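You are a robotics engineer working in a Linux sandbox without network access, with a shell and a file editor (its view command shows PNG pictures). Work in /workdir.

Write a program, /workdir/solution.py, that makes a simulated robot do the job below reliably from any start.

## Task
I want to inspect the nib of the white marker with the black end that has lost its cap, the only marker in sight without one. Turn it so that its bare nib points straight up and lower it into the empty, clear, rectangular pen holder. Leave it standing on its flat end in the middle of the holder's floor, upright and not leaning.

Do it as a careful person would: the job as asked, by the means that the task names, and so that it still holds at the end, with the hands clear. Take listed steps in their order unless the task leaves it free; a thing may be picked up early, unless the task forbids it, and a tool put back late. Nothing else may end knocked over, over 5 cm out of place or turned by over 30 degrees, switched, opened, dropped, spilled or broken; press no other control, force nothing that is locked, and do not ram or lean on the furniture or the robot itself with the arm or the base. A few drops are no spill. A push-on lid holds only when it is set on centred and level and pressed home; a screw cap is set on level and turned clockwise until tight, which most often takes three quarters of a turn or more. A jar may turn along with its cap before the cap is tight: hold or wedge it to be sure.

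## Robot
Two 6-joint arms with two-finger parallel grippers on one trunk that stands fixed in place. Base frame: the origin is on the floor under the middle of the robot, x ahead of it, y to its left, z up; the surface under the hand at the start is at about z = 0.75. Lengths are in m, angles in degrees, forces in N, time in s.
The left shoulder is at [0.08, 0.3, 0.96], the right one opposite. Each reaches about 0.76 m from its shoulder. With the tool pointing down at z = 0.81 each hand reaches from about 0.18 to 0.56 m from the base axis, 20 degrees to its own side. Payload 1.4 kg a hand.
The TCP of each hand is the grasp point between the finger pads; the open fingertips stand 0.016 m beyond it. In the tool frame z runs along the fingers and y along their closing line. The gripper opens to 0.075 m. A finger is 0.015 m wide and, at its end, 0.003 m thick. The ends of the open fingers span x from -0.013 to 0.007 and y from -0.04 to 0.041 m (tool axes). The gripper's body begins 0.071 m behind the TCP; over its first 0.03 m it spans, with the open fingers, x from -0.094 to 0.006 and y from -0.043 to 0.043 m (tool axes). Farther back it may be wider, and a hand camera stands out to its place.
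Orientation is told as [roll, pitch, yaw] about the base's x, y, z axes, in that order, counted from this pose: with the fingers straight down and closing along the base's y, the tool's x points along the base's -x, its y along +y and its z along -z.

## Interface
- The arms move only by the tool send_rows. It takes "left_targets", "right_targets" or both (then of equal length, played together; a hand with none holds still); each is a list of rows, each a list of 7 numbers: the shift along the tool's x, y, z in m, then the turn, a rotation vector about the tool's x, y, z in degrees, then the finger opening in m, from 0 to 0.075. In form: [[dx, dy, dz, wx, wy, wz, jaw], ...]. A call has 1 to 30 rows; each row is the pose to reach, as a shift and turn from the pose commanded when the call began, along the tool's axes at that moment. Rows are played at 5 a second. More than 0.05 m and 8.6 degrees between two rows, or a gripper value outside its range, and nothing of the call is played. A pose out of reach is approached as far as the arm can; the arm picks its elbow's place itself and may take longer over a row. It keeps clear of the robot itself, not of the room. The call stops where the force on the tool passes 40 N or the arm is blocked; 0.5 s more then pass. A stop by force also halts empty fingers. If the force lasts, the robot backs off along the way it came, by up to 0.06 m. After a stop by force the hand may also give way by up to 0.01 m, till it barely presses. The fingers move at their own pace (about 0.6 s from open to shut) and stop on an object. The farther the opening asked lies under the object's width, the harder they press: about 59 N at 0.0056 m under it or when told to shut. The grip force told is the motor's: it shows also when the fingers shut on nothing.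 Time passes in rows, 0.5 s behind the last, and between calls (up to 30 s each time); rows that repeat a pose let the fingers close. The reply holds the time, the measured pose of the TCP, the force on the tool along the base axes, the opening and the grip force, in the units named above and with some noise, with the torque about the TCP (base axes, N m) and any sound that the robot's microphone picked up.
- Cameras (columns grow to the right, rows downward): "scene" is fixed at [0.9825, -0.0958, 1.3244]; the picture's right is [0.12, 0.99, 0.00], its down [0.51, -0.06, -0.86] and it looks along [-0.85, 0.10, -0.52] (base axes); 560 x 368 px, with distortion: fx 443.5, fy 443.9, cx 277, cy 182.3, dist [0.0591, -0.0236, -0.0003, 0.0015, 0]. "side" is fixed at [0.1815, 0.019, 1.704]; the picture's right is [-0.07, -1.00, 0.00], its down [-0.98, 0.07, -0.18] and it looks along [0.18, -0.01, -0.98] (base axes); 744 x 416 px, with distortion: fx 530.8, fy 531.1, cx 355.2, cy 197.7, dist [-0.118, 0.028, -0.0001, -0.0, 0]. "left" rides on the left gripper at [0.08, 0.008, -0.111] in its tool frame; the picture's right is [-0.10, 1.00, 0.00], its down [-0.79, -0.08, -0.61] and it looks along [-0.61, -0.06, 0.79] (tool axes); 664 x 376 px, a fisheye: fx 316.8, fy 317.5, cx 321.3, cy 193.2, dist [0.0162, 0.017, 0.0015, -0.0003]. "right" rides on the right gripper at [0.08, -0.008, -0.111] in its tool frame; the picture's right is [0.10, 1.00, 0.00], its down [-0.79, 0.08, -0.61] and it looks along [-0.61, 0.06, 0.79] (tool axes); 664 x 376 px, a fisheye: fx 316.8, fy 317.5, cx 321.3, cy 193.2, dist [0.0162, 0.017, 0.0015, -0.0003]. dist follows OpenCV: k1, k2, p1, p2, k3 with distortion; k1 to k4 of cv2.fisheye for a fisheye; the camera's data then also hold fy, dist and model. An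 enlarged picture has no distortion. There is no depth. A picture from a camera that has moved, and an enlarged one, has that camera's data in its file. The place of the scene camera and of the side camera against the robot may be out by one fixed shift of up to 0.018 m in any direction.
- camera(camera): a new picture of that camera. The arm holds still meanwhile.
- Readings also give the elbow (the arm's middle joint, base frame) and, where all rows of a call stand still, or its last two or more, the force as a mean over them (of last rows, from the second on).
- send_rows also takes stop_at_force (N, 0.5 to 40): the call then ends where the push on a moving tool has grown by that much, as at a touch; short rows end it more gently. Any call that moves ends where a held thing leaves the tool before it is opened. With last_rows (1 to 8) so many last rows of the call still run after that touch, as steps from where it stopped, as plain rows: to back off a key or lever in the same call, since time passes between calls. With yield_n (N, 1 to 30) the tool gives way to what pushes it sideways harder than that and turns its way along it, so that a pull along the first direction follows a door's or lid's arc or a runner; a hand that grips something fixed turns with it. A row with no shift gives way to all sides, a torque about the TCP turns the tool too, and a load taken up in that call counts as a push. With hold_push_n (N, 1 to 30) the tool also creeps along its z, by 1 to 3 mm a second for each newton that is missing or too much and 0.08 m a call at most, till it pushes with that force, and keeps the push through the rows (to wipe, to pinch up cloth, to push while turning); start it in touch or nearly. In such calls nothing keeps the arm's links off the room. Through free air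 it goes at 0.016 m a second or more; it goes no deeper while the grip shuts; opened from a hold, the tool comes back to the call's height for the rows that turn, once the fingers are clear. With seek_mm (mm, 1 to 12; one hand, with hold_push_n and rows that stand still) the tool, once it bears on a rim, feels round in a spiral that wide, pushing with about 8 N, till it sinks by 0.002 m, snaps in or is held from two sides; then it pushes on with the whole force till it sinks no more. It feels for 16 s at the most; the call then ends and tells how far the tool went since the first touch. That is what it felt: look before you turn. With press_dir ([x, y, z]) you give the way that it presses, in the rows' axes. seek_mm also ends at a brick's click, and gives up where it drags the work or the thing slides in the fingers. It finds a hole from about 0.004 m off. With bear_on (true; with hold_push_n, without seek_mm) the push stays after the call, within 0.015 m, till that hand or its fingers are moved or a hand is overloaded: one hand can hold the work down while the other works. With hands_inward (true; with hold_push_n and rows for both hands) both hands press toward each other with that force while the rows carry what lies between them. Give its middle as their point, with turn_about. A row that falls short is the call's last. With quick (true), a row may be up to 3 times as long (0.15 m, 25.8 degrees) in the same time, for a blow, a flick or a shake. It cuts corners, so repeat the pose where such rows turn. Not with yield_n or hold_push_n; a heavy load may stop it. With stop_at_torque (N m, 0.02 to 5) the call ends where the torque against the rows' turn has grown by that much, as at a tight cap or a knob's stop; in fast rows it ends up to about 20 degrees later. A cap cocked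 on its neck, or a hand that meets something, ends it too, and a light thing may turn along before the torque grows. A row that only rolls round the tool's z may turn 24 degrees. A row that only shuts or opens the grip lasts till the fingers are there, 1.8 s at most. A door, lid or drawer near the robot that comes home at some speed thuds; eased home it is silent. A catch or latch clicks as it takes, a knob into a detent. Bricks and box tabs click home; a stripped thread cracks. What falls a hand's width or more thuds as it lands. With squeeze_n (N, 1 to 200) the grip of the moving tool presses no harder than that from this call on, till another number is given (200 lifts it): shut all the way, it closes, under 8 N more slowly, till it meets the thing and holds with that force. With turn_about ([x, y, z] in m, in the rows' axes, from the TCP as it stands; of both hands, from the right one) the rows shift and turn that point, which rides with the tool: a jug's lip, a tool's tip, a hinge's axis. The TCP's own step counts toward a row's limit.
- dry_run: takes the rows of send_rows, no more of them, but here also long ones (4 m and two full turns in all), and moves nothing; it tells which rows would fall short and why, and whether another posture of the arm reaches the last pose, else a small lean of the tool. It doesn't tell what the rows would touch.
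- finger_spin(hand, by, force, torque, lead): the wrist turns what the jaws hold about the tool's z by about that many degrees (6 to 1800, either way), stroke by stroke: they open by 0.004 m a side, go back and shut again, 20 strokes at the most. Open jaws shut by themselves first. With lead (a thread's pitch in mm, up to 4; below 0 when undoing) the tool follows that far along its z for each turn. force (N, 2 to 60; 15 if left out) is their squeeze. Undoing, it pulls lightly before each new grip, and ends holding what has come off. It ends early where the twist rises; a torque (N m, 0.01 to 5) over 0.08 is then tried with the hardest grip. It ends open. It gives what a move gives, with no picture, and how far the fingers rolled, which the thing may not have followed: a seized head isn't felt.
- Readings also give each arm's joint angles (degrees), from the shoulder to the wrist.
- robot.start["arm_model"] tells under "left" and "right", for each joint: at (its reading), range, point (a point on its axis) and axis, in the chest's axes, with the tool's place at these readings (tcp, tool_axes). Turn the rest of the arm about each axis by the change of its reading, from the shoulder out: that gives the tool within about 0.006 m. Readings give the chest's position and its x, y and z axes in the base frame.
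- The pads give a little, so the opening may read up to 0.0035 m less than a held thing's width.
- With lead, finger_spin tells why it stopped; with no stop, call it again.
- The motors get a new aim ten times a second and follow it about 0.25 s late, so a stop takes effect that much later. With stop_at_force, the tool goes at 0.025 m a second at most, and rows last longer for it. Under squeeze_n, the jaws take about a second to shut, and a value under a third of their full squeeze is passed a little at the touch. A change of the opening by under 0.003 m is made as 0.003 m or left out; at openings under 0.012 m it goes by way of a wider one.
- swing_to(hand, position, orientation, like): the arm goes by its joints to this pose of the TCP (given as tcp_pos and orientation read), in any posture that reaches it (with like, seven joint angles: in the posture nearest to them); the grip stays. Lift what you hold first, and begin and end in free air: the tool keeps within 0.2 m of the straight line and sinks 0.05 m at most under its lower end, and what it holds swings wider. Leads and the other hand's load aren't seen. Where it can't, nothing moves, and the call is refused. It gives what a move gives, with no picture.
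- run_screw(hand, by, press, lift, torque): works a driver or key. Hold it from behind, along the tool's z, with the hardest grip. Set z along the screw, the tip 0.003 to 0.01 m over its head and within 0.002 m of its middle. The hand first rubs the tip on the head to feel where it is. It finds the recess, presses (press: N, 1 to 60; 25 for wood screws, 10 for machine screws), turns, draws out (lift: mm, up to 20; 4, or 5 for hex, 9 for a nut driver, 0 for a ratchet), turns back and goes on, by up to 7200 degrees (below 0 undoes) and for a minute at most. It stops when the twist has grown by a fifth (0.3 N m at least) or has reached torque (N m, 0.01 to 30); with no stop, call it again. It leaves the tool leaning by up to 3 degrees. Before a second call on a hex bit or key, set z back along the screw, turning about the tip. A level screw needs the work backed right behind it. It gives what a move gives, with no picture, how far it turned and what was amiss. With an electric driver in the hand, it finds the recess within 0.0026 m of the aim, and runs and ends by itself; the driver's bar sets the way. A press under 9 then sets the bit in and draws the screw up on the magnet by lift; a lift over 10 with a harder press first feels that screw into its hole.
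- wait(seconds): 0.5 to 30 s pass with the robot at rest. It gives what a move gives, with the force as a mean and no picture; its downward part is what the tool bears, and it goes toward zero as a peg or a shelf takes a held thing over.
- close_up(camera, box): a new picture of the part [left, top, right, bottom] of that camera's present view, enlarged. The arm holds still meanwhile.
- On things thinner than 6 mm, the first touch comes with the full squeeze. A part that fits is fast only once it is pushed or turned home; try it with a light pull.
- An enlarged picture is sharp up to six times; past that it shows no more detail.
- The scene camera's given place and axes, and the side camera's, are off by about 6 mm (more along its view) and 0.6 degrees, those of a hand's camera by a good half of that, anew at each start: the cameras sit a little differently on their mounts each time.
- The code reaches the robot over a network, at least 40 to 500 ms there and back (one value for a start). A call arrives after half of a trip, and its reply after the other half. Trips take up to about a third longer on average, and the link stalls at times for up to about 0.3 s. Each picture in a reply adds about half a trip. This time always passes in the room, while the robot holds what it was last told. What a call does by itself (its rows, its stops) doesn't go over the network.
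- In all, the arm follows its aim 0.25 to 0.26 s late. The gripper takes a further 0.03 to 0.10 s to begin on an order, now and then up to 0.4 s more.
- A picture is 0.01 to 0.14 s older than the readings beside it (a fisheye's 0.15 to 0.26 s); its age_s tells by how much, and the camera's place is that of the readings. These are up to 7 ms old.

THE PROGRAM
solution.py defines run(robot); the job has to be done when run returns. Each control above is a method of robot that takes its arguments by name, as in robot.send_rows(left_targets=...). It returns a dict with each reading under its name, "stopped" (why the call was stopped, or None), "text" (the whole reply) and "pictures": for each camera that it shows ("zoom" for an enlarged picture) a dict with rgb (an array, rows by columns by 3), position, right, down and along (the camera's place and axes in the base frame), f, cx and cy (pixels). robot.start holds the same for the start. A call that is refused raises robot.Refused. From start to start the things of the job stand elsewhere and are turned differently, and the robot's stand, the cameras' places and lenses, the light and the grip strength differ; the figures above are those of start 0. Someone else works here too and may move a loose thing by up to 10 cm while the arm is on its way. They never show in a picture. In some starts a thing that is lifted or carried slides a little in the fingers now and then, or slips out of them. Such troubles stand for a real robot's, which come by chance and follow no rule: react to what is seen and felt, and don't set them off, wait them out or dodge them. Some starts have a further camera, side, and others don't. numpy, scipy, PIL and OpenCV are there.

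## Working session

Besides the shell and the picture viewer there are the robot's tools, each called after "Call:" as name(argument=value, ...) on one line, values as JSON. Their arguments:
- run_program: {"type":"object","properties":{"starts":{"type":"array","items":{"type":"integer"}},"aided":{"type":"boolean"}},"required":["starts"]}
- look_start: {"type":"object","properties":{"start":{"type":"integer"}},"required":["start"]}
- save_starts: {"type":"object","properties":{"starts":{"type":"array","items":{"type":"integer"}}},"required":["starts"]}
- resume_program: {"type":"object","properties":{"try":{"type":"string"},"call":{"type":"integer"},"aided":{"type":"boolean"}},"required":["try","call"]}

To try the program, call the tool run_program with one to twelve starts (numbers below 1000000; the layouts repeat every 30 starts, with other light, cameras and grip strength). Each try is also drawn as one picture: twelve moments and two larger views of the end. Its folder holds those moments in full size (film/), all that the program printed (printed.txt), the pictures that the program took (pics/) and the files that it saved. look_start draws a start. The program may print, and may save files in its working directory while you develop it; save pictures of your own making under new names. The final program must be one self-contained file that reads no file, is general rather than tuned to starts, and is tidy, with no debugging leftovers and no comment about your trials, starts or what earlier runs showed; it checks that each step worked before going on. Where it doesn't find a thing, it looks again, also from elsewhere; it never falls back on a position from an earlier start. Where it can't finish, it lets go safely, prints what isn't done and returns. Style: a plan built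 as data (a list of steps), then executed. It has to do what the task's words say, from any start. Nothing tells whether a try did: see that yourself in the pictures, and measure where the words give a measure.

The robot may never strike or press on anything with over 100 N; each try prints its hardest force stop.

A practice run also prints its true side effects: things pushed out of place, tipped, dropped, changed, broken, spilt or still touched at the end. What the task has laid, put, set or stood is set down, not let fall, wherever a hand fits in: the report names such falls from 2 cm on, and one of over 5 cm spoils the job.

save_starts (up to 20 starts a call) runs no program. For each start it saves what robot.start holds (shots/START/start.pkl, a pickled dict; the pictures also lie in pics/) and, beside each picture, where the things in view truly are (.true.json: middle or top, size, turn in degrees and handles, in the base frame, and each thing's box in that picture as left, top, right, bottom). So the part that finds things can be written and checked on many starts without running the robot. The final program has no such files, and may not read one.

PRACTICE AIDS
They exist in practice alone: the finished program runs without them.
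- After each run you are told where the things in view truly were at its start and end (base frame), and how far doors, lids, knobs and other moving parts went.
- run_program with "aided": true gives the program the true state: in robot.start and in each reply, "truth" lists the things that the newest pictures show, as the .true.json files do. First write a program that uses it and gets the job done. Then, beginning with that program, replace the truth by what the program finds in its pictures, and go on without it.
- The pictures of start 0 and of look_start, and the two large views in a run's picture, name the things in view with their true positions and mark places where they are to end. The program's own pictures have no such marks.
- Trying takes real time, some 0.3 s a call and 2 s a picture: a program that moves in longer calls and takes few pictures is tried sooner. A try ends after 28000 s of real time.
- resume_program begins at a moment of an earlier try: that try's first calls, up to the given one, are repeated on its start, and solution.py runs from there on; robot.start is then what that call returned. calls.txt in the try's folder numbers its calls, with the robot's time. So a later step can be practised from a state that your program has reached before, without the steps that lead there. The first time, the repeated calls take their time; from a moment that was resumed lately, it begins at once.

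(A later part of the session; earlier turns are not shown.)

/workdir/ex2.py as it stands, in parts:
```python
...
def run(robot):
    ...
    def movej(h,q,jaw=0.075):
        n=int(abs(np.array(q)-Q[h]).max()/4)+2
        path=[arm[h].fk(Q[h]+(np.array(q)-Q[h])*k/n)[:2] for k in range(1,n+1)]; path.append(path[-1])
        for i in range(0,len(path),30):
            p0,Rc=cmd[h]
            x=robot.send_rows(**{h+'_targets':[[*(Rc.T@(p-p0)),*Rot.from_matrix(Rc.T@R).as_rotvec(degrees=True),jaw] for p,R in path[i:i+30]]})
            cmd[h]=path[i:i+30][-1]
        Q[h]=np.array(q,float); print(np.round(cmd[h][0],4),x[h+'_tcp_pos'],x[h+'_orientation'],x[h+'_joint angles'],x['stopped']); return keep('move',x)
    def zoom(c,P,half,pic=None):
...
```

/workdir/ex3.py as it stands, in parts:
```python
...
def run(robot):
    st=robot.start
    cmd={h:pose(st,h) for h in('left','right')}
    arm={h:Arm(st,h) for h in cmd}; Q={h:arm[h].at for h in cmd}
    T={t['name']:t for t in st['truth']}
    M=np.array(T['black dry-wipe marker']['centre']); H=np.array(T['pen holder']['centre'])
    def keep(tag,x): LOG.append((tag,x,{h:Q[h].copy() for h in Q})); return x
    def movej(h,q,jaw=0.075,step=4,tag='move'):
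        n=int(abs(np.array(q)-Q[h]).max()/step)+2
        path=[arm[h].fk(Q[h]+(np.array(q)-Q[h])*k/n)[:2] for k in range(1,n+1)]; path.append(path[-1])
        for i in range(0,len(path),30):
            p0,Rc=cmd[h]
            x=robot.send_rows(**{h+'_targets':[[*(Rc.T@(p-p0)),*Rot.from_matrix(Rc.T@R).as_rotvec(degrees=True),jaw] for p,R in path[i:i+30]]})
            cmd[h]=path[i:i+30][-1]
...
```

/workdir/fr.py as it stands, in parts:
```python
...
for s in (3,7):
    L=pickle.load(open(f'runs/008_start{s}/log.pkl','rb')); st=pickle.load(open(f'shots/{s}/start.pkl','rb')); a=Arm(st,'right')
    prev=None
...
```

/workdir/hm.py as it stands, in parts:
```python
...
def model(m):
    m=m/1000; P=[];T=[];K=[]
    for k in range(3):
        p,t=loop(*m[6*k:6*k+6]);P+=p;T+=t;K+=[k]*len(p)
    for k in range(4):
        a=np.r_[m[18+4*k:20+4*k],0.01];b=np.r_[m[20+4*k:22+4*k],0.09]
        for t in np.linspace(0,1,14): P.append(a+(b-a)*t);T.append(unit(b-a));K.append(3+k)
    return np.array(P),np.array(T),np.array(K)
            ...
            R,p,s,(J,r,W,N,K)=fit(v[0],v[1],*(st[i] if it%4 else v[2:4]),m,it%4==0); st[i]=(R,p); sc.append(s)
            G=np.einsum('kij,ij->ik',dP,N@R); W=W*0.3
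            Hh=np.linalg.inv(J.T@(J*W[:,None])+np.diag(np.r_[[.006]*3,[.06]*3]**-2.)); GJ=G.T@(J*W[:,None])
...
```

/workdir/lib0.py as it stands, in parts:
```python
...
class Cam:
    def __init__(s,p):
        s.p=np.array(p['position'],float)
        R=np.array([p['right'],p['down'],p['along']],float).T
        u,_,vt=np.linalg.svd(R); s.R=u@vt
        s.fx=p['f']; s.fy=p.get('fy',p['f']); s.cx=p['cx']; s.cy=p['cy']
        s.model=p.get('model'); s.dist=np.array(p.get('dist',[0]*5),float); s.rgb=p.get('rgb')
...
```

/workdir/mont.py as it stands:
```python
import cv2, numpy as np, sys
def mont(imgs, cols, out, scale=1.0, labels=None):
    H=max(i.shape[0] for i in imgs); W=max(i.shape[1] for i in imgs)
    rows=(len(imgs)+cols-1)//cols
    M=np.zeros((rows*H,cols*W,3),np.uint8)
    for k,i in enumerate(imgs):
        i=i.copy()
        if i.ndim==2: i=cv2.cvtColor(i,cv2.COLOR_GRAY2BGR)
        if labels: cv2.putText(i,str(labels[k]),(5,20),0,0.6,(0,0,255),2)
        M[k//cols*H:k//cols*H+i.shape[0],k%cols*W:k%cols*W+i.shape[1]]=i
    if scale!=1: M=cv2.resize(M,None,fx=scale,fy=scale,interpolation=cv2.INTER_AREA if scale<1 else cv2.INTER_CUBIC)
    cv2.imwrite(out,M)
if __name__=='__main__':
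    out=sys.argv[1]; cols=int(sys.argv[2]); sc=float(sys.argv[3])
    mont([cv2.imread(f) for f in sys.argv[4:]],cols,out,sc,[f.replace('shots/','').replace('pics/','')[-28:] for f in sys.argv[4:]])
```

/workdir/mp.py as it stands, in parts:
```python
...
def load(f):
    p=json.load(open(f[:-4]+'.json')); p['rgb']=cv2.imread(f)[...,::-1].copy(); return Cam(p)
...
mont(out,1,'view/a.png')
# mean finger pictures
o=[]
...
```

View /workdir/view/a.png

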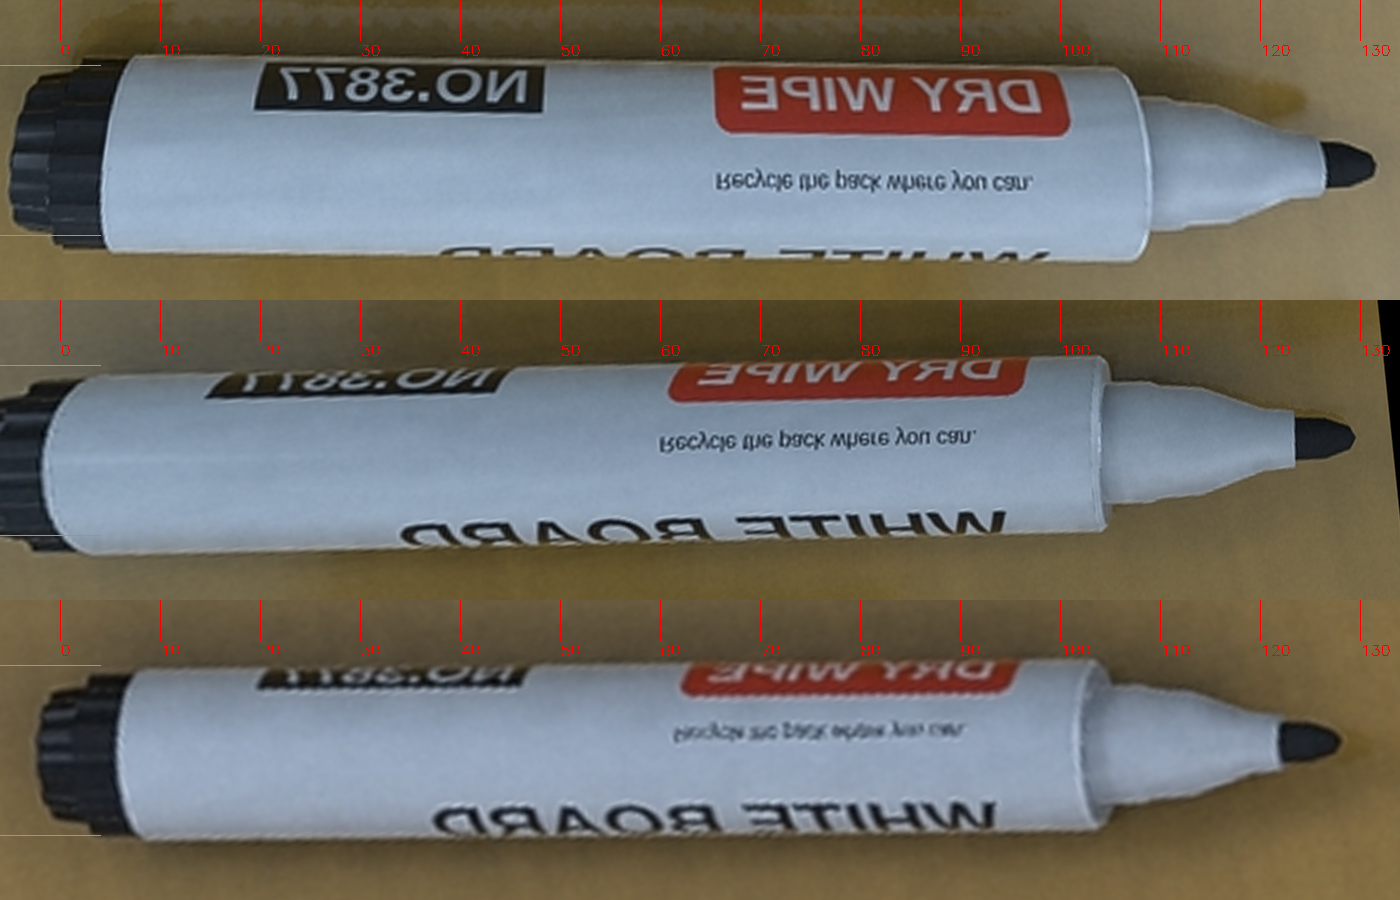

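View /workdir/view/b.png

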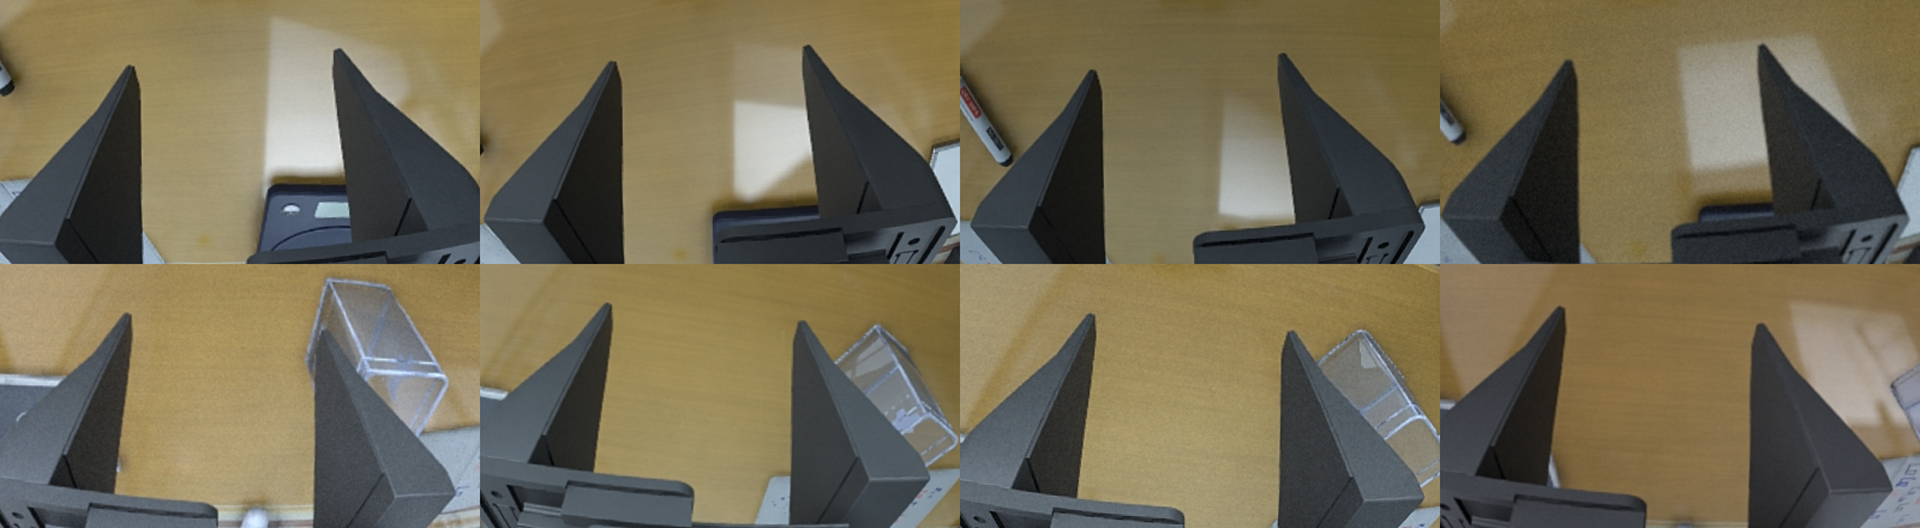

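```bash
cd /workdir; mkdir -p src; cat > src/p1_base.py <<'E'
"""Stand the uncapped marker, nib up, in the middle of the clear pen holder.

The barrel barely rises above the holder's rim, so it can only be lowered by
its nib end. One hand picks the marker up and turns it upright, the other takes
it from above, and the first then watches from the side. The arms' readings are
off by degrees, so every fine move is steered by fitting outline models to the
pictures: the marker against the fingers, or the marker against the holder.

Poses are 4x4 matrices; lengths are in metres and angles in degrees. The
marker's frame sits in its flat end with z toward the nib; the holder's frame
sits on the desk under its middle with x along its long side.
"""
from collections import namedtuple
from itertools import product

import cv2
import numpy as np
from scipy.ndimage import gaussian_filter1d
from scipy.spatial.transform import Rotation

X, Y, Z = np.eye(3)
DESK = 0.75

MARKER_LENGTH = 0.128
MARKER_RADIUS = 0.0086
HOLDER_HEIGHT = 0.102
HOLDER_FLOOR = 0.006
HOLDER_INSIDE = np.array([0.038, 0.0235])
FULLY_OPEN = 0.075


# ---------------------------------------------------------------- geometry

def unit(v):
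    v = np.asarray(v, float)
    return v / np.maximum(np.linalg.norm(v, axis=-1, keepdims=True), 1e-12)


def frame(axes=np.eye(3), origin=(0, 0, 0)):
    axes, origin = np.asarray(axes, float), np.asarray(origin, float)
    pose = np.zeros(np.broadcast_shapes(axes.shape[:-2], origin.shape[:-1]) + (4, 4))
    pose[..., :3, :3], pose[..., :3, 3], pose[..., 3, 3] = axes, origin, 1
    return pose


def shift(by):
    return frame(origin=by)


def turn(axis, degrees):
    return frame(Rotation.from_rotvec(np.multiply.outer(np.radians(degrees), axis)).as_matrix())


def turn_about(point, rotvec):
    return shift(point) @ frame(Rotation.from_rotvec(rotvec).as_matrix()) @ shift(-np.asarray(point))


def inverse(pose):
    return np.linalg.inv(pose)


def place(pose, points):
    return np.asarray(points) @ pose[:3, :3].T + pose[:3, 3]


def rotvec(pose):
    return Rotation.from_matrix(pose[..., :3, :3]).as_rotvec()


def orthonormal(rows):
    u, _, vt = np.linalg.svd(np.array(rows, float).T)
    return u @ vt


def angle_between(a, b):
    return np.degrees(np.arccos(np.clip(np.sum(unit(a) * unit(b), -1), -1, 1)))


def swing(a, b):
    """The shortest rotation vector that takes direction a to direction b."""
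    return unit(np.cross(a, b)) * np.radians(angle_between(a, b))


def heading(v):
    return np.degrees(np.arctan2(v[..., 1], v[..., 0]))


def blend(a, b, share):
    axes = Rotation.from_rotvec(share * rotvec(b @ inverse(a))).as_matrix() @ a[:3, :3]
    return frame(axes, a[:3, 3] + share * (b[:3, 3] - a[:3, 3]))


def apart(a, b):
    """Distance and angle between two poses."""
    return np.linalg.norm(a[:3, 3] - b[:3, 3]), np.degrees(np.linalg.norm(rotvec(b @ inverse(a))))


E
cat > src/p2_vision.py <<'E'
# ------------------------------------------------------------------ vision

WIRE, WHITE, BLACK = range(3)
Outline = namedtuple("Outline", "points along outward kind")
Fit = namedtuple("Fit", "pose middle covariance support seen outline")


class View:
    """A picture as two maps, 'pale' (against yellow wood) and 'light', with its lens."""

    def __init__(self, picture, mount=np.zeros(3)):
        self.axes = orthonormal([picture[k] for k in ("right", "down", "along")])
        self.eye = np.array(picture["position"], float) + self.axes @ mount
        self.focal = np.array([picture["f"], picture.get("fy", picture["f"])], float)
        self.centre = np.array([picture["cx"], picture["cy"]], float)
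        self.fisheye = picture.get("model") == "fisheye"
        self.lens = np.r_[picture.get("dist", []), np.zeros(5)][:5]
        rgb = np.asarray(picture["rgb"], np.float32)
        rgb = rgb / max(float(np.median(rgb.max(2))), 60.0)
        self.maps = np.dstack([rgb[..., 2] - 0.6 * rgb[..., 0], (rgb[..., 0] + rgb[..., 1]) / 2])
        self.size = np.array(rgb.shape[1::-1])

    def project(self, points):
        x, y, z = np.moveaxis((points - self.eye) @ self.axes, -1, 0)
        k = self.lens
        if self.fisheye:
            r = np.hypot(x, y) + 1e-12
            a = np.minimum(np.arctan2(r, z), 1.5)
            gain = a * np.polyval([k[3], k[2], k[1], k[0], 1], a * a) / r
            u, v = x * gain, y * gain
        else:
            x, y = x / np.maximum(z, 1e-3), y / np.maximum(z, 1e-3)
            r2 = np.minimum(x * x + y * y, 1.2)
            gain = np.polyval([k[4], k[1], k[0], 1], r2)
            u = x * gain + 2 * k[2] * x * y + k[3] * (r2 + 2 * x * x)
            v = y * gain + 2 * k[3] * x * y + k[2] * (r2 + 2 * y * y)
        return np.stack([u, v], -1) * self.focal + self.centre

    def shows(self, points, border=2):
        pixels = self.project(points)
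        return np.all((pixels >= border) & (pixels <= self.size - 1 - border), -1)

    def sample(self, points):
        pixels = np.clip(self.project(points), -1, self.size).astype(np.float32)
        return cv2.remap(self.maps, pixels[..., 0], pixels[..., 1], cv2.INTER_LINEAR,
                         borderMode=cv2.BORDER_REPLICATE)


def outline_of(samples):
    points, along, outward, kind = (np.array(column) for column in zip(*samples))
    return Outline(points, unit(along), outward, kind)


def stroke(a, b, count, kind, outward=Z):
    a, b = np.array(a), np.array(b)
    return [(a + (b - a) * (i + 0.5) / count, b - a, outward, kind) for i in range(count)]


def holder_outline(eye=None):
    """The holder's pale edges: three loops, rounded at three corners, and four posts."""
    a, b, r = 0.0407, 0.0263, 0.009
    samples = []
    for z in (0.0021, 0.0904, 0.1006):
        samples += stroke((0.003 - a, -b, z), (a - r, -b, z), 12, WIRE)
        samples += stroke((a, r - b, z), (a, b - r, z), 7, WIRE)
        samples += stroke((a - r, b, z), (r - a, b, z), 12, WIRE)
        samples += stroke((-a, b - r, z), (-a, 0.003 - b, z), 7, WIRE)
        for (sx, sy), t in product(((1, -1), (1, 1), (-1, 1)), np.radians([28, 62])):
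            point = [sx * (a - r + r * np.cos(t)), sy * (b - r + r * np.sin(t)), z]
            samples.append((point, [-sx * np.sin(t), sy * np.cos(t), 0], Z, WIRE))
    for x, y in product((-0.038, 0.038), (-0.0236, 0.0236)):
        samples += stroke((x, y, 0.007), (x, y, 0.088), 14, WIRE)
    return outline_of(samples)


def marker_outline(eye, span=(-1, 1)):
    """The marker's silhouette and colour steps as seen from eye, between two heights."""
    toward = unit([eye[0], eye[1], 0])
    across = np.cross(Z, toward)
    samples = []
    for low, high, r_low, r_high, count, kind in (
            (0.0045, 0.0085, 0.0082, 0.0082, 2, BLACK), (0.011, 0.103, MARKER_RADIUS, MARKER_RADIUS, 24, WHITE),
            (0.107, 0.1135, 0.0059, 0.0056, 3, WHITE), (0.1145, 0.122, 0.0052, 0.0029, 3, WHITE),
            (0.1235, 0.1265, 0.0021, 0.0017, 1, BLACK)):
        slope = (r_high - r_low) / (high - low)
        cosine = np.clip((r_low + slope * (eye[2] - low)) / np.hypot(*eye[:2]), -0.9, 0.9)
        for side in (-1, 1):
            radial = cosine * toward + side * np.sqrt(1 - cosine ** 2) * across
            samples += stroke(low * Z + r_low * radial, high * Z + r_high * radial, count, kind, radial)
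    round_foot = np.linspace(-50, 50, 5)
    for z, radius, angles, outward, kind in (
            (0.0, 0.0068, round_foot + 180 * (eye[2] < 0), -Z, BLACK),
            (0.009, 0.0084, round_foot, Z, BLACK),
            (0.105, 0.0084, (-122, 122) if eye[2] > 0.105 else (-58, 58), Z, WHITE),
            (0.1225, 0.0024, (-20, 20), -Z, BLACK), (MARKER_LENGTH, 0.0, (0, 0), Z, BLACK)):
        for t in np.radians(angles):
            radial = np.cos(t) * toward + np.sin(t) * across
            samples.append((z * Z + radius * radial, np.cross(Z, radial), outward, kind))
    return outline_of([s for s in samples if span[0] <= s[0][2] <= span[1]])


FINGER = [(-0.0080, 0.0375, 0.0150), (-0.0400, 0.0375, -0.0200),
          (0.0060, 0.0410, 0.0140), (0.0075, 0.0440, -0.0060), (0.0100, 0.0560, -0.0350), (0.0060, 0.0390, 0.0160)]


def finger_outline(eye=None):
    """The edges of the fully open fingers as their own camera sees them, in the tool frame."""
    samples = []
    for side in (-1, 1):
        inner_tip, inner_root, outer_tip, knee, outer_root, tip = np.array(FINGER) * [1, side, 1]
        samples += stroke(inner_tip, inner_root, 10, BLACK, -side * Y)
        samples += stroke(outer_tip, knee, 5, BLACK, side * Y) + stroke(knee, outer_root, 7, BLACK, side * Y)
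        samples += stroke(tip - 0.0005 * Y, tip + 0.0005 * Y, 3, BLACK, Z)
    return outline_of(samples)


def edge_strength(view, pose, outline, reach, fine):
    """How well each offset across each outline point looks like its kind of edge, from 0 to 1."""
    points = place(pose, outline.points)
    along = outline.along @ pose[:3, :3].T
    normal = unit(np.cross(along, points - view.eye))
    normal *= np.where(np.sum(normal * (outline.outward @ pose[:3, :3].T), 1) < 0, -1, 1)[:, None]
    grain = max(np.linalg.norm(points.mean(0) - view.eye) / view.focal[0], 0.0004)
    step = grain / (2 if fine else 1)
    offsets = np.arange(-int(reach / step) - 4, int(reach / step) + 5) * step
    lines = points[:, None] + normal[:, None] * offsets[:, None]
    profile = np.mean([view.sample(lines + s * along[:, None]) for s in (-0.0008, 0, 0.0008)], 0)
    profile = gaussian_filter1d(profile, 0.9 * grain / step, axis=1)

    def beside(distance):
        k, index = max(1, round(distance / step)), np.arange(len(offsets))
        return profile[:, np.maximum(index - k, 0)], profile[:, np.minimum(index + k, index[-1])]

    inner, outer = (p[..., 0] for p in beside(0.0013 + 1.2 * grain))
    wire = (profile[..., 0] - 0.35 * np.minimum(inner, outer) - 0.65 * np.maximum(inner, outer)) / 0.15
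    inner, outer = beside(grain)
    paler, lighter = np.moveaxis(inner - outer, -1, 0)
    white = np.maximum(paler, 0.4 * np.abs(lighter)) / 0.3
    strength = np.choose(outline.kind[:, None], [wire, white, -lighter / 0.3])
    seen = view.shows(points)
    return np.tanh(np.maximum(strength, 0)) * seen[:, None], offsets, points, normal, seen


def fit_outline(view, model, pose, slack, swivel):
    """Move a model from pose, by about slack and swivel, till its outline lies on the picture's edges."""
    spread = np.r_[[slack] * 3, [np.radians(swivel)] * 3]
    prior = np.diag(spread ** -2.0)
    moved = np.zeros(6)
    rng = np.random.default_rng(0)
    for stage in range(5):
        outline = model(place(inverse(pose), view.eye))
        search = stage < 2
        scale = (1.0, 0.3)[stage] if search else 0.0
        reach = 0.005 + scale * 2.5 * (slack + 0.05 * spread[3])
        strength, offsets, points, normal, seen = edge_strength(view, pose, outline, reach, not search)
        step, middle = offsets[1] - offsets[0], points.mean(0)
        jacobian = np.c_[normal, np.cross(points - middle, normal)]
        peaked = strength ** 2 if search else strength ** 4

        def at(table, twists):
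            index = np.clip(np.rint((twists @ jacobian.T - offsets[0]) / step).astype(int), 0, len(offsets) - 1)
            return table[np.arange(len(table)), index]

        def descend(twist, widths):
            for width in np.maximum(widths, step):
                pull = peaked * np.exp(-0.5 * ((offsets - (jacobian @ twist)[:, None]) / width) ** 2)
                mass = pull.sum(1) + 1e-9
                weight = 0.5 / width ** 2 * mass / (mass + 0.1 * width / step)
                information = jacobian.T @ (jacobian * weight[:, None]) + prior
                twist = np.linalg.solve(information, jacobian.T @ (weight * (pull @ offsets) / mass) - prior @ moved)
            return twist, information

        def merit(table, twists):
            return at(table, twists).sum(1) / max(seen.sum(), 1) - 0.002 * np.sum(((twists + moved) / spread) ** 2, 1)

        if search:
            twists = rng.normal(size=(12000 if stage == 0 else 2000, 6)) * spread * scale
            twists[0] = 0
            best = twists[np.argsort(-merit(gaussian_filter1d(strength, 0.0012 / step, axis=1), twists))[:14]]
            best = np.array([descend(t, [0.002, 0.0015, 0.001, 0.001, 0.0007, 0.0007])[0] for t in best])
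            twist = best[np.argmax(merit(strength, best))]
        else:
            twist, information = descend(np.zeros(6), [0.0008] + [0.0005] * 5)
        pose = shift(twist[:3]) @ turn_about(middle, twist[3:]) @ pose
        moved += twist
    return Fit(pose, middle, np.linalg.inv(information), at(strength, twist[None])[0], seen, outline)


def support(fit, low=-1, high=1):
    """The share of the outline's visible points, between two heights, that the picture bears out."""
    height = fit.outline.points[:, 2]
    chosen = fit.seen & (height >= low) & (height <= high)
    return float(np.minimum(fit.support[chosen] / 0.6, 1).mean()) if chosen.any() else 0.0


CELL = 0.002
GRID = np.stack(np.meshgrid(np.arange(0.16, 0.80, CELL), np.arange(-0.56, 0.56, CELL), indexing="ij"), -1)


def plane_map(view, height):
    """The picture's paleness on a level plane, and where the picture covers that plane."""
    points = np.dstack([GRID, np.full(GRID.shape[:2], height)])
    return view.sample(points)[..., 0], view.shows(points)


def moved_map(image, by):
    matrix = np.array([[1, 0, -by[1] / CELL], [0, 1, -by[0] / CELL]])
    return cv2.warpAffine(image, matrix, image.shape[::-1], borderMode=cv2.BORDER_REPLICATE)


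def streak_map(image, along, length, width):
    """Where the image holds a pale streak of this direction and width, darker on both sides."""
    half = int(length / CELL / 2) + 1
    cells = np.stack(np.mgrid[-half:half + 1, -half:half + 1], -1) * CELL
    across = np.array([-along[1], along[0]])
    kernel = (np.abs(cells @ along) <= length / 2) * np.exp(-0.5 * (cells @ across / (width / 4)) ** 2)
    mean = cv2.filter2D(image, -1, (kernel / kernel.sum()).astype(np.float32))
    return mean - np.maximum(moved_map(mean, across * width * 1.15), moved_map(mean, -across * width * 1.15))


def peaks(scores, angles, count):
    """The best separate places in a stack of score maps, as (x, y, angle)."""
    best, which = np.max(scores, 0), np.argmax(scores, 0)
    found = []
    for _ in range(count):
        cell = np.unravel_index(np.argmax(best), best.shape)
        if best[cell] <= 0:
            break
        found.append((*GRID[cell], angles[which[cell]]))
        best[np.linalg.norm(GRID - GRID[cell], axis=-1) < 0.03] = 0
    return found


def marker_guesses(view):
    """Poses at which a short pale bar lies on the desk, each both ways round."""
    pale, covered = plane_map(view, DESK + MARKER_RADIUS)
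    angles, scores = np.arange(0, 180, 10), []
    for angle in angles:
        along = turn(Z, angle)[:2, 0]
        bar = np.tanh(streak_map(pale, along, 0.04, 0.018) / 0.4)
        body = np.minimum(moved_map(bar, along * 0.027), moved_map(bar, -along * 0.027))
        beyond = np.maximum(moved_map(bar, along * 0.085), moved_map(bar, -along * 0.085))
        scores.append((body - 0.5 * np.maximum(beyond, 0)) * covered)
    return [shift([x, y, DESK + MARKER_RADIUS]) @ turn(Z, angle + flip) @ turn(Y, 90) @ shift(-0.06 * Z)
            for x, y, angle in peaks(np.array(scores), angles, 3) for flip in (0, 180)]


def holder_guesses(view):
    """Poses at which two thin pale rectangles lie one above the other."""
    angles = np.arange(0, 180, 10)
    scores = np.zeros((len(angles),) + GRID.shape[:2], np.float32)
    for height, weight in ((HOLDER_HEIGHT - 0.002, 1.0), (0.002, 0.6)):
        pale, covered = plane_map(view, DESK + height)
        lines = [cv2.dilate(np.tanh(np.maximum(streak_map(pale, turn(Z, a)[:2, 0], 0.03, 0.005), 0) / 0.12) * covered,
                            np.ones((3, 3), np.uint8)) for a in angles]
        for i, angle in enumerate(angles):
            axes, crosswise = turn(Z, angle)[:2, :2], lines[(i + len(angles) // 2) % len(angles)]
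            for side in (-1, 1):
                scores[i] += weight * moved_map(crosswise, axes @ [side * 0.0407, 0])
                for x in (-0.016, 0.016):
                    scores[i] += weight * 0.6 * moved_map(lines[i], axes @ [x, side * 0.0263])
    return [shift([x, y, DESK]) @ turn(Z, angle) for x, y, angle in peaks(scores, angles, 4)]


E
cat > fm.py <<'E'
exec(open('src/p1_base.py').read()+open('src/p2_vision.py').read())
import pickle
from mont import mont
np.set_printoptions(precision=2,suppress=True,linewidth=200)
def tool(st,h): return frame(Rotation.from_euler('xyz',st[h+'_orientation'],degrees=True).as_matrix()@np.diag([-1,1,-1]),st[h+'_tcp_pos'])
S=[pickle.load(open(f'shots/{s}/start.pkl','rb')) for s in range(30)]
V=[(View(st['pictures'][h]),tool(st,h)) for st in S for h in('left','right')]
FINGER=np.array(FINGER)
free=[(0,1),(1,1),(2,1),(3,1),(4,1),(5,2)]
for it in range(5):
    fits=[fit_outline(v,finger_outline,T,0.004,0.4) for v,T in V]
    loc=np.array([(inverse(T)@f.pose)[:3,3] for (v,T),f in zip(V,fits)])
    print(it,'mean',loc.mean(0)*1000,'L',loc[::2].mean(0)*1000,'R',loc[1::2].mean(0)*1000,'sd',loc.std(0)*1000,'sup',np.mean([support(f) for f in fits]),np.min([support(f) for f in fits]))
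    # residuals with the mean offset removed
    A=np.eye(6)*1e-3;b=np.zeros(6); P0=finger_outline().points; dP=[]
    for i,j in free:
        FINGER[i,j]+=1e-4; dP.append((finger_outline().points-P0)/1e-4); FINGER[i,j]-=1e-4
    dP=np.array(dP); rs=[]
    for (v,T),f in zip(V,fits):
        s,o,p,n,seen=edge_strength(v,f.pose,f.outline,0.003,True)
        w=s**8; r=(w@o)/(w.sum(1)+1e-9); nl=n@f.pose[:3,:3]; rs.append(r); r=r+nl@loc.mean(0)*[1]; G=np.einsum('kij,ij->ik',dP,nl); W=s.max(1)**2
        A+=G.T@(G*W[:,None]);b+=G.T@(W*r)
    for (i,j),d in zip(free,np.linalg.solve(A,b)): FINGER[i,j]+=d
print(FINGER*1000); print(np.median(rs,0)*1000)
out=[]
for k in (6,7,14,15):
    im=cv2.resize(S[k//2]['pictures'][('left','right')[k%2]]['rgb'][110:290,160:490,::-1],None,fx=2.5,fy=2.5,interpolation=cv2.INTER_CUBIC)
    for u in (V[k][0].project(place(fits[k].pose,fits[k].outline.points))-[160,110]+.5)*2.5-.5: cv2.circle(im,(int(u[0]*16),int(u[1]*16)),24,(0,0,255),-1,cv2.LINE_AA,4)
    out.append(im)
mont(out,2,'view/a.png')
E
time python3 fm.py
```

```text
0 mean [-0.22 -0.26 -7.32] L [-0.09  0.44 -7.71] R [-0.36 -0.95 -6.92] sd [2.53 2.43 2.74] sup 0.7682275682687759 0.6560907959938049
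1 mean [ 0.23 -0.25  1.42] L [0.4  0.32 1.02] R [ 0.06 -0.81  1.82] sd [2.55 2.43 2.94] sup 0.9880594313144684 0.8682066202163696
2 mean [ 0.06 -0.25 -0.09] L [ 0.22  0.33 -0.49] R [-0.11 -0.82  0.3 ] sd [2.55 2.43 2.93] sup 0.988908643523852 0.8988269567489624
3 mean [ 0.03 -0.25 -0.11] L [ 0.2   0.33 -0.51] R [-0.13 -0.82  0.28] sd [2.55 2.43 2.93] sup 0.9894042561451594 0.8986055254936218
4 mean [ 0.03 -0.25 -0.11] L [ 0.19  0.33 -0.51] R [-0.13 -0.82  0.28] sd [2.55 2.43 2.93] sup 0.9893965194622676 0.8986846804618835
[[ -8.    37.67  15.  ]
 [-40.    39.35 -20.  ]
 [  6.    40.85  14.  ]
 [  7.5   42.46  -6.  ]
 [ 10.    49.9  -35.  ]
 [  6.    39.    15.71]]
[-0.21 -0.09  0.08  0.14  0.13  0.09  0.02 -0.02 -0.07 -0.13 -0.14 -0.02  0.07  0.17  0.26  0.08 -0.37 -0.38 -0.21 -0.04  0.1   0.25  0.07  0.05  0.02 -0.21 -0.04  0.11  0.23  0.17  0.13  0.08  0.03
 -0.03 -0.07 -0.12 -0.01  0.11  0.24  0.33  0.17 -0.31 -0.34 -0.16  0.    0.16  0.32 -0.    0.03  0.04]
real	0m13.271s
user	0m22.600s
sys	0m1.417s
```

View /workdir/view/a.png

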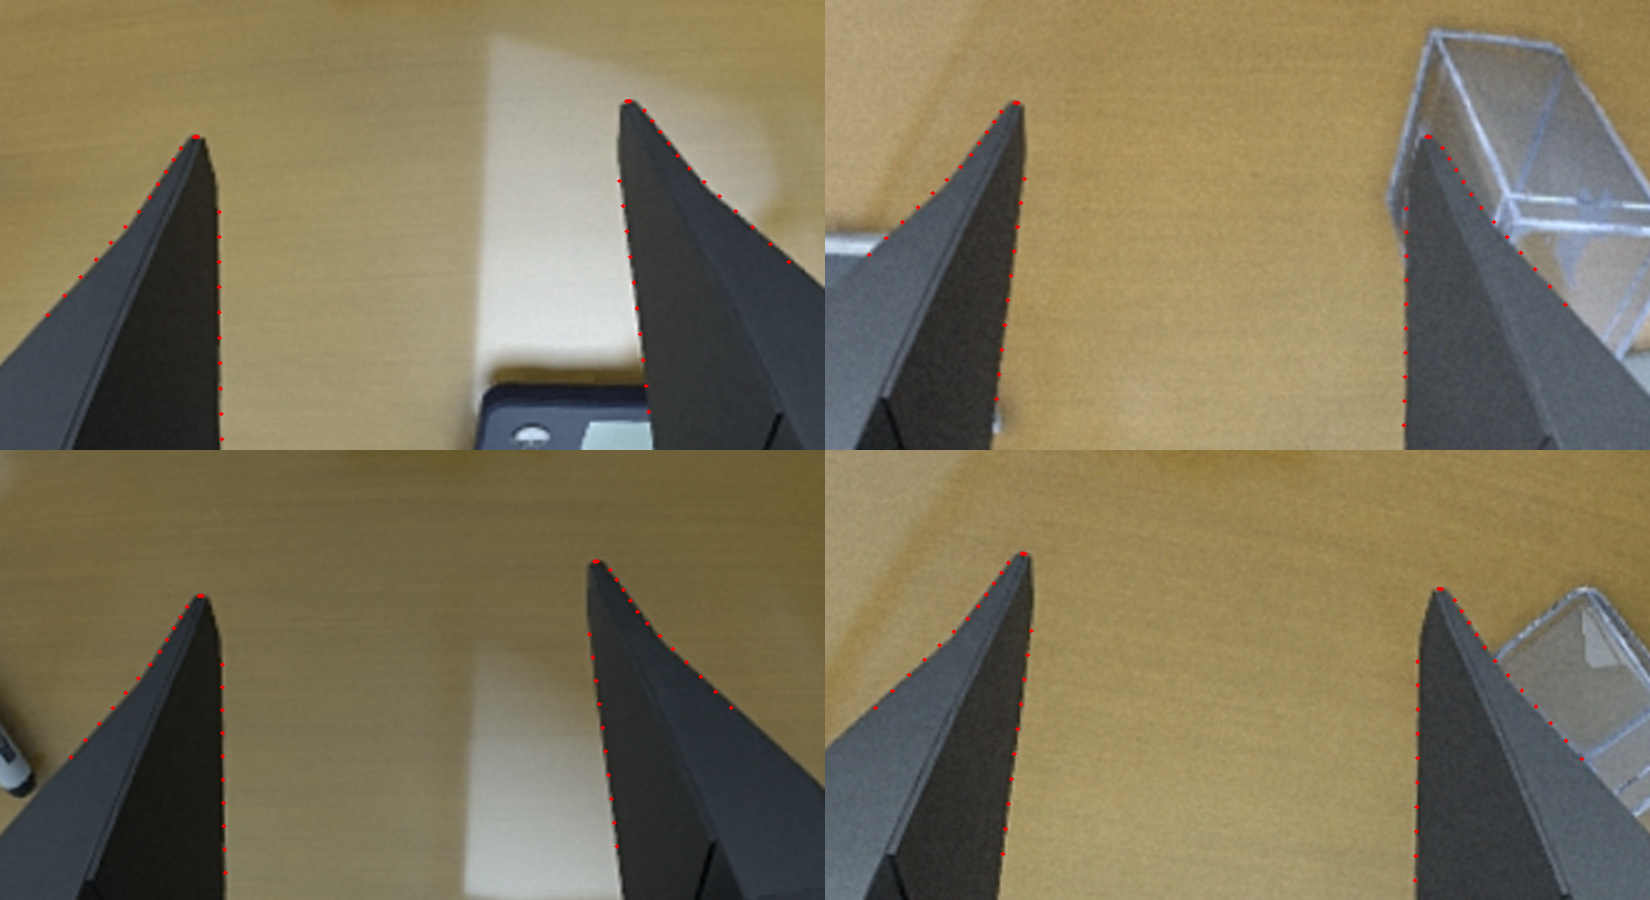

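```bash
cd /workdir; python3 - <<'E'
s=open('src/p2_vision.py').read()
a=s.index('FINGER = ['); b=s.index('def finger_outline')
s=s[:a]+s[b:]
s=s.replace("""    samples = []
    for side in (-1, 1):
        inner_tip, inner_root, outer_tip, knee, outer_root, tip = np.array(FINGER) * [1, side, 1]
""","""    corners = np.array([(-8, 37.7, 15), (-40, 39.3, -20), (6, 40.85, 14), (7.5, 42.45, -6), (10, 49.9, -35),
                        (6, 39, 15.7)]) / 1000
    samples = []
    for side in (-1, 1):
        inner_tip, inner_root, outer_tip, knee, outer_root, tip = corners * [1, side, 1]
""")
open('src/p2_vision.py','w').write(s)
E
cat > gt.py <<'E'
exec(open('src/p1_base.py').read()+open('src/p2_vision.py').read())
import pickle,json,glob,time,sys
np.set_printoptions(precision=0,suppress=True,linewidth=200)
for s in map(int,sys.argv[1:]):
    st=pickle.load(open(f'shots/{s}/start.pkl','rb')); th={}
    for f in glob.glob(f'shots/{s}/pics/*.true.json'):
        for t in json.load(open(f))['things']: th[t['name']]=t
    M=np.array(th['black dry-wipe marker']['centre']);H=np.array(th['pen holder']['centre'])
    line=f'{s:2d} '
    for c in st['pictures']:
        v=View(st['pictures'][c]); hand=c in('left','right'); t0=time.time()
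        G=marker_guesses(v); F=[fit_outline(v,marker_outline,g,0.008,5) for g in G]
        ok=[np.linalg.norm(place(f.pose,.06*Z)-M)<.04 and angle_between(f.pose[:3,2],turn(Z,-167)[:3,0])<25 for f in F]
        line+=f"| {c[:2]} M{ok.index(True)//2 if any(ok) else '-'} {max([support(f) for f,o in zip(F,ok) if o],default=0):.2f}/{max([support(f) for f,o in zip(F,ok) if not o],default=0):.2f}"
        G=holder_guesses(v); F=[fit_outline(v,holder_outline,g,0.008,4) for g in G]
        ok=[np.linalg.norm(place(f.pose,.05*Z)-H)<.045 and abs((heading(f.pose[:3,0])-th['pen holder']['yaw']+90)%180-90)<12 for f in F]
        line+=f" H{ok.index(True) if any(ok) else '-'} {max([support(f) for f,o in zip(F,ok) if o],default=0):.2f}/{max([support(f) for f,o in zip(F,ok) if not o],default=0):.2f} "
    print(line,round(time.time()-t0,1),flush=True)
E
export OMP_NUM_THREADS=1 OPENBLAS_NUM_THREADS=1; (python3 gt.py $(seq 0 14) > g1.txt & python3 gt.py $(seq 15 29) > g2.txt; wait); cat g1.txt g2.txt
```

```text
 0 | sc M0 0.98/0.99 H0 0.35/0.23 | ri M0 0.93/0.78 H0 0.91/0.34 | le M0 0.85/0.68 H- 0.00/0.15 | si M0 0.97/0.88 H0 0.80/0.33  2.1
 1 | sc M0 0.98/0.86 H0 0.66/0.29 | ri M0 0.94/0.87 H1 0.55/0.26 | le M1 0.86/0.65 H0 0.57/0.10 | si M0 0.97/0.86 H0 0.76/0.36  2.1
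 2 | sc M0 0.93/0.79 H0 0.38/0.33 | ri M0 0.95/0.84 H0 0.71/0.36 | le M0 0.84/0.66 H- 0.00/0.12 | si M0 0.97/0.89 H0 0.67/0.38  2.1
 3 | sc M0 0.99/0.84 H0 0.72/0.33 | ri M0 0.94/0.89 H0 0.55/0.26 | le M0 0.87/0.67 H- 0.00/0.21 | si M0 0.98/0.85 H0 0.79/0.21  2.1
 4 | sc M0 1.00/0.86 H0 0.70/0.40 | ri M1 0.77/0.71 H0 0.84/0.36 | le M0 0.85/0.73 H- 0.00/0.24 | si M0 0.94/0.83 H0 0.73/0.24  2.0
 5 | sc M0 0.99/0.83 H0 0.83/0.41 | ri M0 0.95/0.82 H- 0.00/0.29 | le M0 0.85/0.78 H- 0.00/0.23 | si M0 0.95/0.86 H0 0.77/0.44  2.0
 6 | sc M0 1.00/0.82 H0 0.71/0.24 | ri M1 0.50/0.63 H0 0.73/0.26 | le M0 0.85/0.68 H0 0.34/0.24 | si M0 0.97/0.87 H0 0.78/0.40  1.8
 7 | sc M0 0.94/0.80 H0 0.48/0.33 | ri M2 0.55/0.95 H0 0.52/0.35 | le M0 0.88/0.72 H- 0.00/0.19 | si M0 0.98/0.89 H0 0.81/0.36  1.6
 8 | sc M0 0.97/0.86 H0 0.65/0.36 | ri M0 0.94/0.85 H0 0.89/0.41 | le M0 0.75/0.60 H- 0.00/0.17 | si M0 0.96/0.86 H0 0.82/0.00  1.4
 9 | sc M0 0.92/0.73 H0 0.63/0.30 | ri M0 0.94/0.80 H0 0.59/0.30 | le M0 0.82/0.64 H0 0.54/0.38 | si M0 0.97/0.87 H0 0.77/0.30  2.0
10 | sc M0 1.00/0.87 H0 0.71/0.31 | ri M0 0.95/0.84 H0 0.35/0.29 | le M0 0.84/0.65 H- 0.00/0.21 | si M0 0.98/0.86 H0 0.83/0.26  2.3
11 | sc M0 1.00/0.83 H0 0.77/0.31 | ri M0 0.93/0.89 H0 0.81/0.41 | le M0 0.86/0.66 H- 0.00/0.12 | si M0 0.96/0.88 H0 0.71/0.24  2.3
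12 | sc M0 0.97/0.81 H0 0.69/0.27 | ri M- 0.00/0.87 H1 0.76/0.41 | le M0 0.83/0.63 H0 0.63/0.18 | si M0 0.98/0.87 H0 0.81/0.39  2.3
13 | sc M0 0.94/0.77 H0 0.32/0.27 | ri M0 0.95/0.80 H0 0.69/0.38 | le M0 0.88/0.63 H- 0.00/0.13 | si M0 0.96/0.86 H0 0.62/0.28  1.5
14 | sc M0 0.99/0.84 H0 0.65/0.28 | ri M0 0.90/0.76 H0 0.53/0.22 | le M0 0.83/0.69 H0 0.63/0.12 | si M0 0.98/0.87 H0 0.83/0.33  2.3
15 | sc M0 0.94/0.82 H0 0.16/0.16 | ri M0 0.95/0.82 H0 0.58/0.15 | le M- 0.00/0.49 H0 0.48/0.21 | si M0 0.95/0.88 H0 0.70/0.38  2.1
16 | sc M0 0.91/0.77 H1 0.17/0.19 | ri M0 0.91/0.77 H0 0.69/0.32 | le M0 0.87/0.68 H0 0.50/0.28 | si M0 0.96/0.87 H0 0.75/0.30  2.3
17 | sc M0 0.95/0.90 H0 0.52/0.23 | ri M2 0.68/0.59 H0 0.76/0.31 | le M0 0.86/0.66 H0 0.51/0.36 | si M0 0.96/0.87 H0 0.81/0.00  2.0
18 | sc M0 0.97/0.86 H0 0.80/0.28 | ri M0 0.94/0.83 H0 0.26/0.18 | le M0 0.83/0.65 H0 0.50/0.14 | si M0 0.95/0.83 H0 0.73/0.29  2.4
19 | sc M0 0.99/0.84 H0 0.65/0.39 | ri M0 0.95/0.83 H0 0.46/0.27 | le M0 0.84/0.64 H- 0.00/0.24 | si M0 0.97/0.87 H0 0.73/0.27  2.1
20 | sc M0 0.95/0.85 H0 0.35/0.24 | ri M0 0.94/0.83 H0 0.89/0.32 | le M0 0.79/0.63 H- 0.00/0.23 | si M0 0.97/0.89 H0 0.78/0.39  2.1
21 | sc M0 0.87/0.78 H0 0.77/0.38 | ri M0 0.92/0.76 H0 0.73/0.31 | le M0 0.67/0.74 H0 0.67/0.27 | si M0 0.96/0.86 H0 0.63/0.31  2.0
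22 | sc M0 1.00/0.88 H0 0.30/0.14 | ri M0 0.87/0.88 H0 0.89/0.29 | le M0 0.86/0.61 H- 0.00/0.18 | si M0 0.98/0.88 H0 0.82/0.27  2.0
23 | sc M0 0.98/0.80 H0 0.64/0.26 | ri M0 0.91/0.76 H0 0.67/0.33 | le M0 0.85/0.64 H0 0.55/0.22 | si M0 0.98/0.89 H0 0.76/0.35  2.0
24 | sc M0 0.99/0.83 H0 0.64/0.28 | ri M0 0.95/0.84 H0 0.57/0.32 | le M0 0.81/0.63 H- 0.00/0.11 | si M0 0.97/0.85 H0 0.77/0.32  1.6
25 | sc M0 1.00/0.85 H0 0.67/0.30 | ri M0 0.95/0.83 H0 0.54/0.29 | le M0 0.88/0.70 H0 0.60/0.18 | si M0 0.97/0.86 H0 0.76/0.34  1.4
26 | sc M0 0.82/0.75 H- 0.00/0.18 | ri M0 0.95/0.84 H0 0.42/0.23 | le M0 0.84/0.67 H- 0.00/0.23 | si M0 0.97/0.88 H0 0.72/0.39  1.5
27 | sc M0 0.97/0.81 H0 0.73/0.37 | ri M0 0.95/0.84 H0 0.30/0.17 | le M0 0.84/0.63 H- 0.00/0.11 | si M0 0.96/0.88 H0 0.70/0.26  2.2
28 | sc M0 1.00/0.87 H0 0.72/0.31 | ri M0 0.95/0.87 H0 0.75/0.26 | le M- 0.00/0.75 H- 0.00/0.20 | si M0 0.96/0.90 H0 0.86/0.38  2.4
29 | sc M0 0.99/0.84 H0 0.73/0.36 | ri M0 0.94/0.83 H0 0.49/0.15 | le M0 0.89/0.70 H1 0.37/0.21 | si M0 0.97/0.88 H0 0.71/0.25  1.9
```

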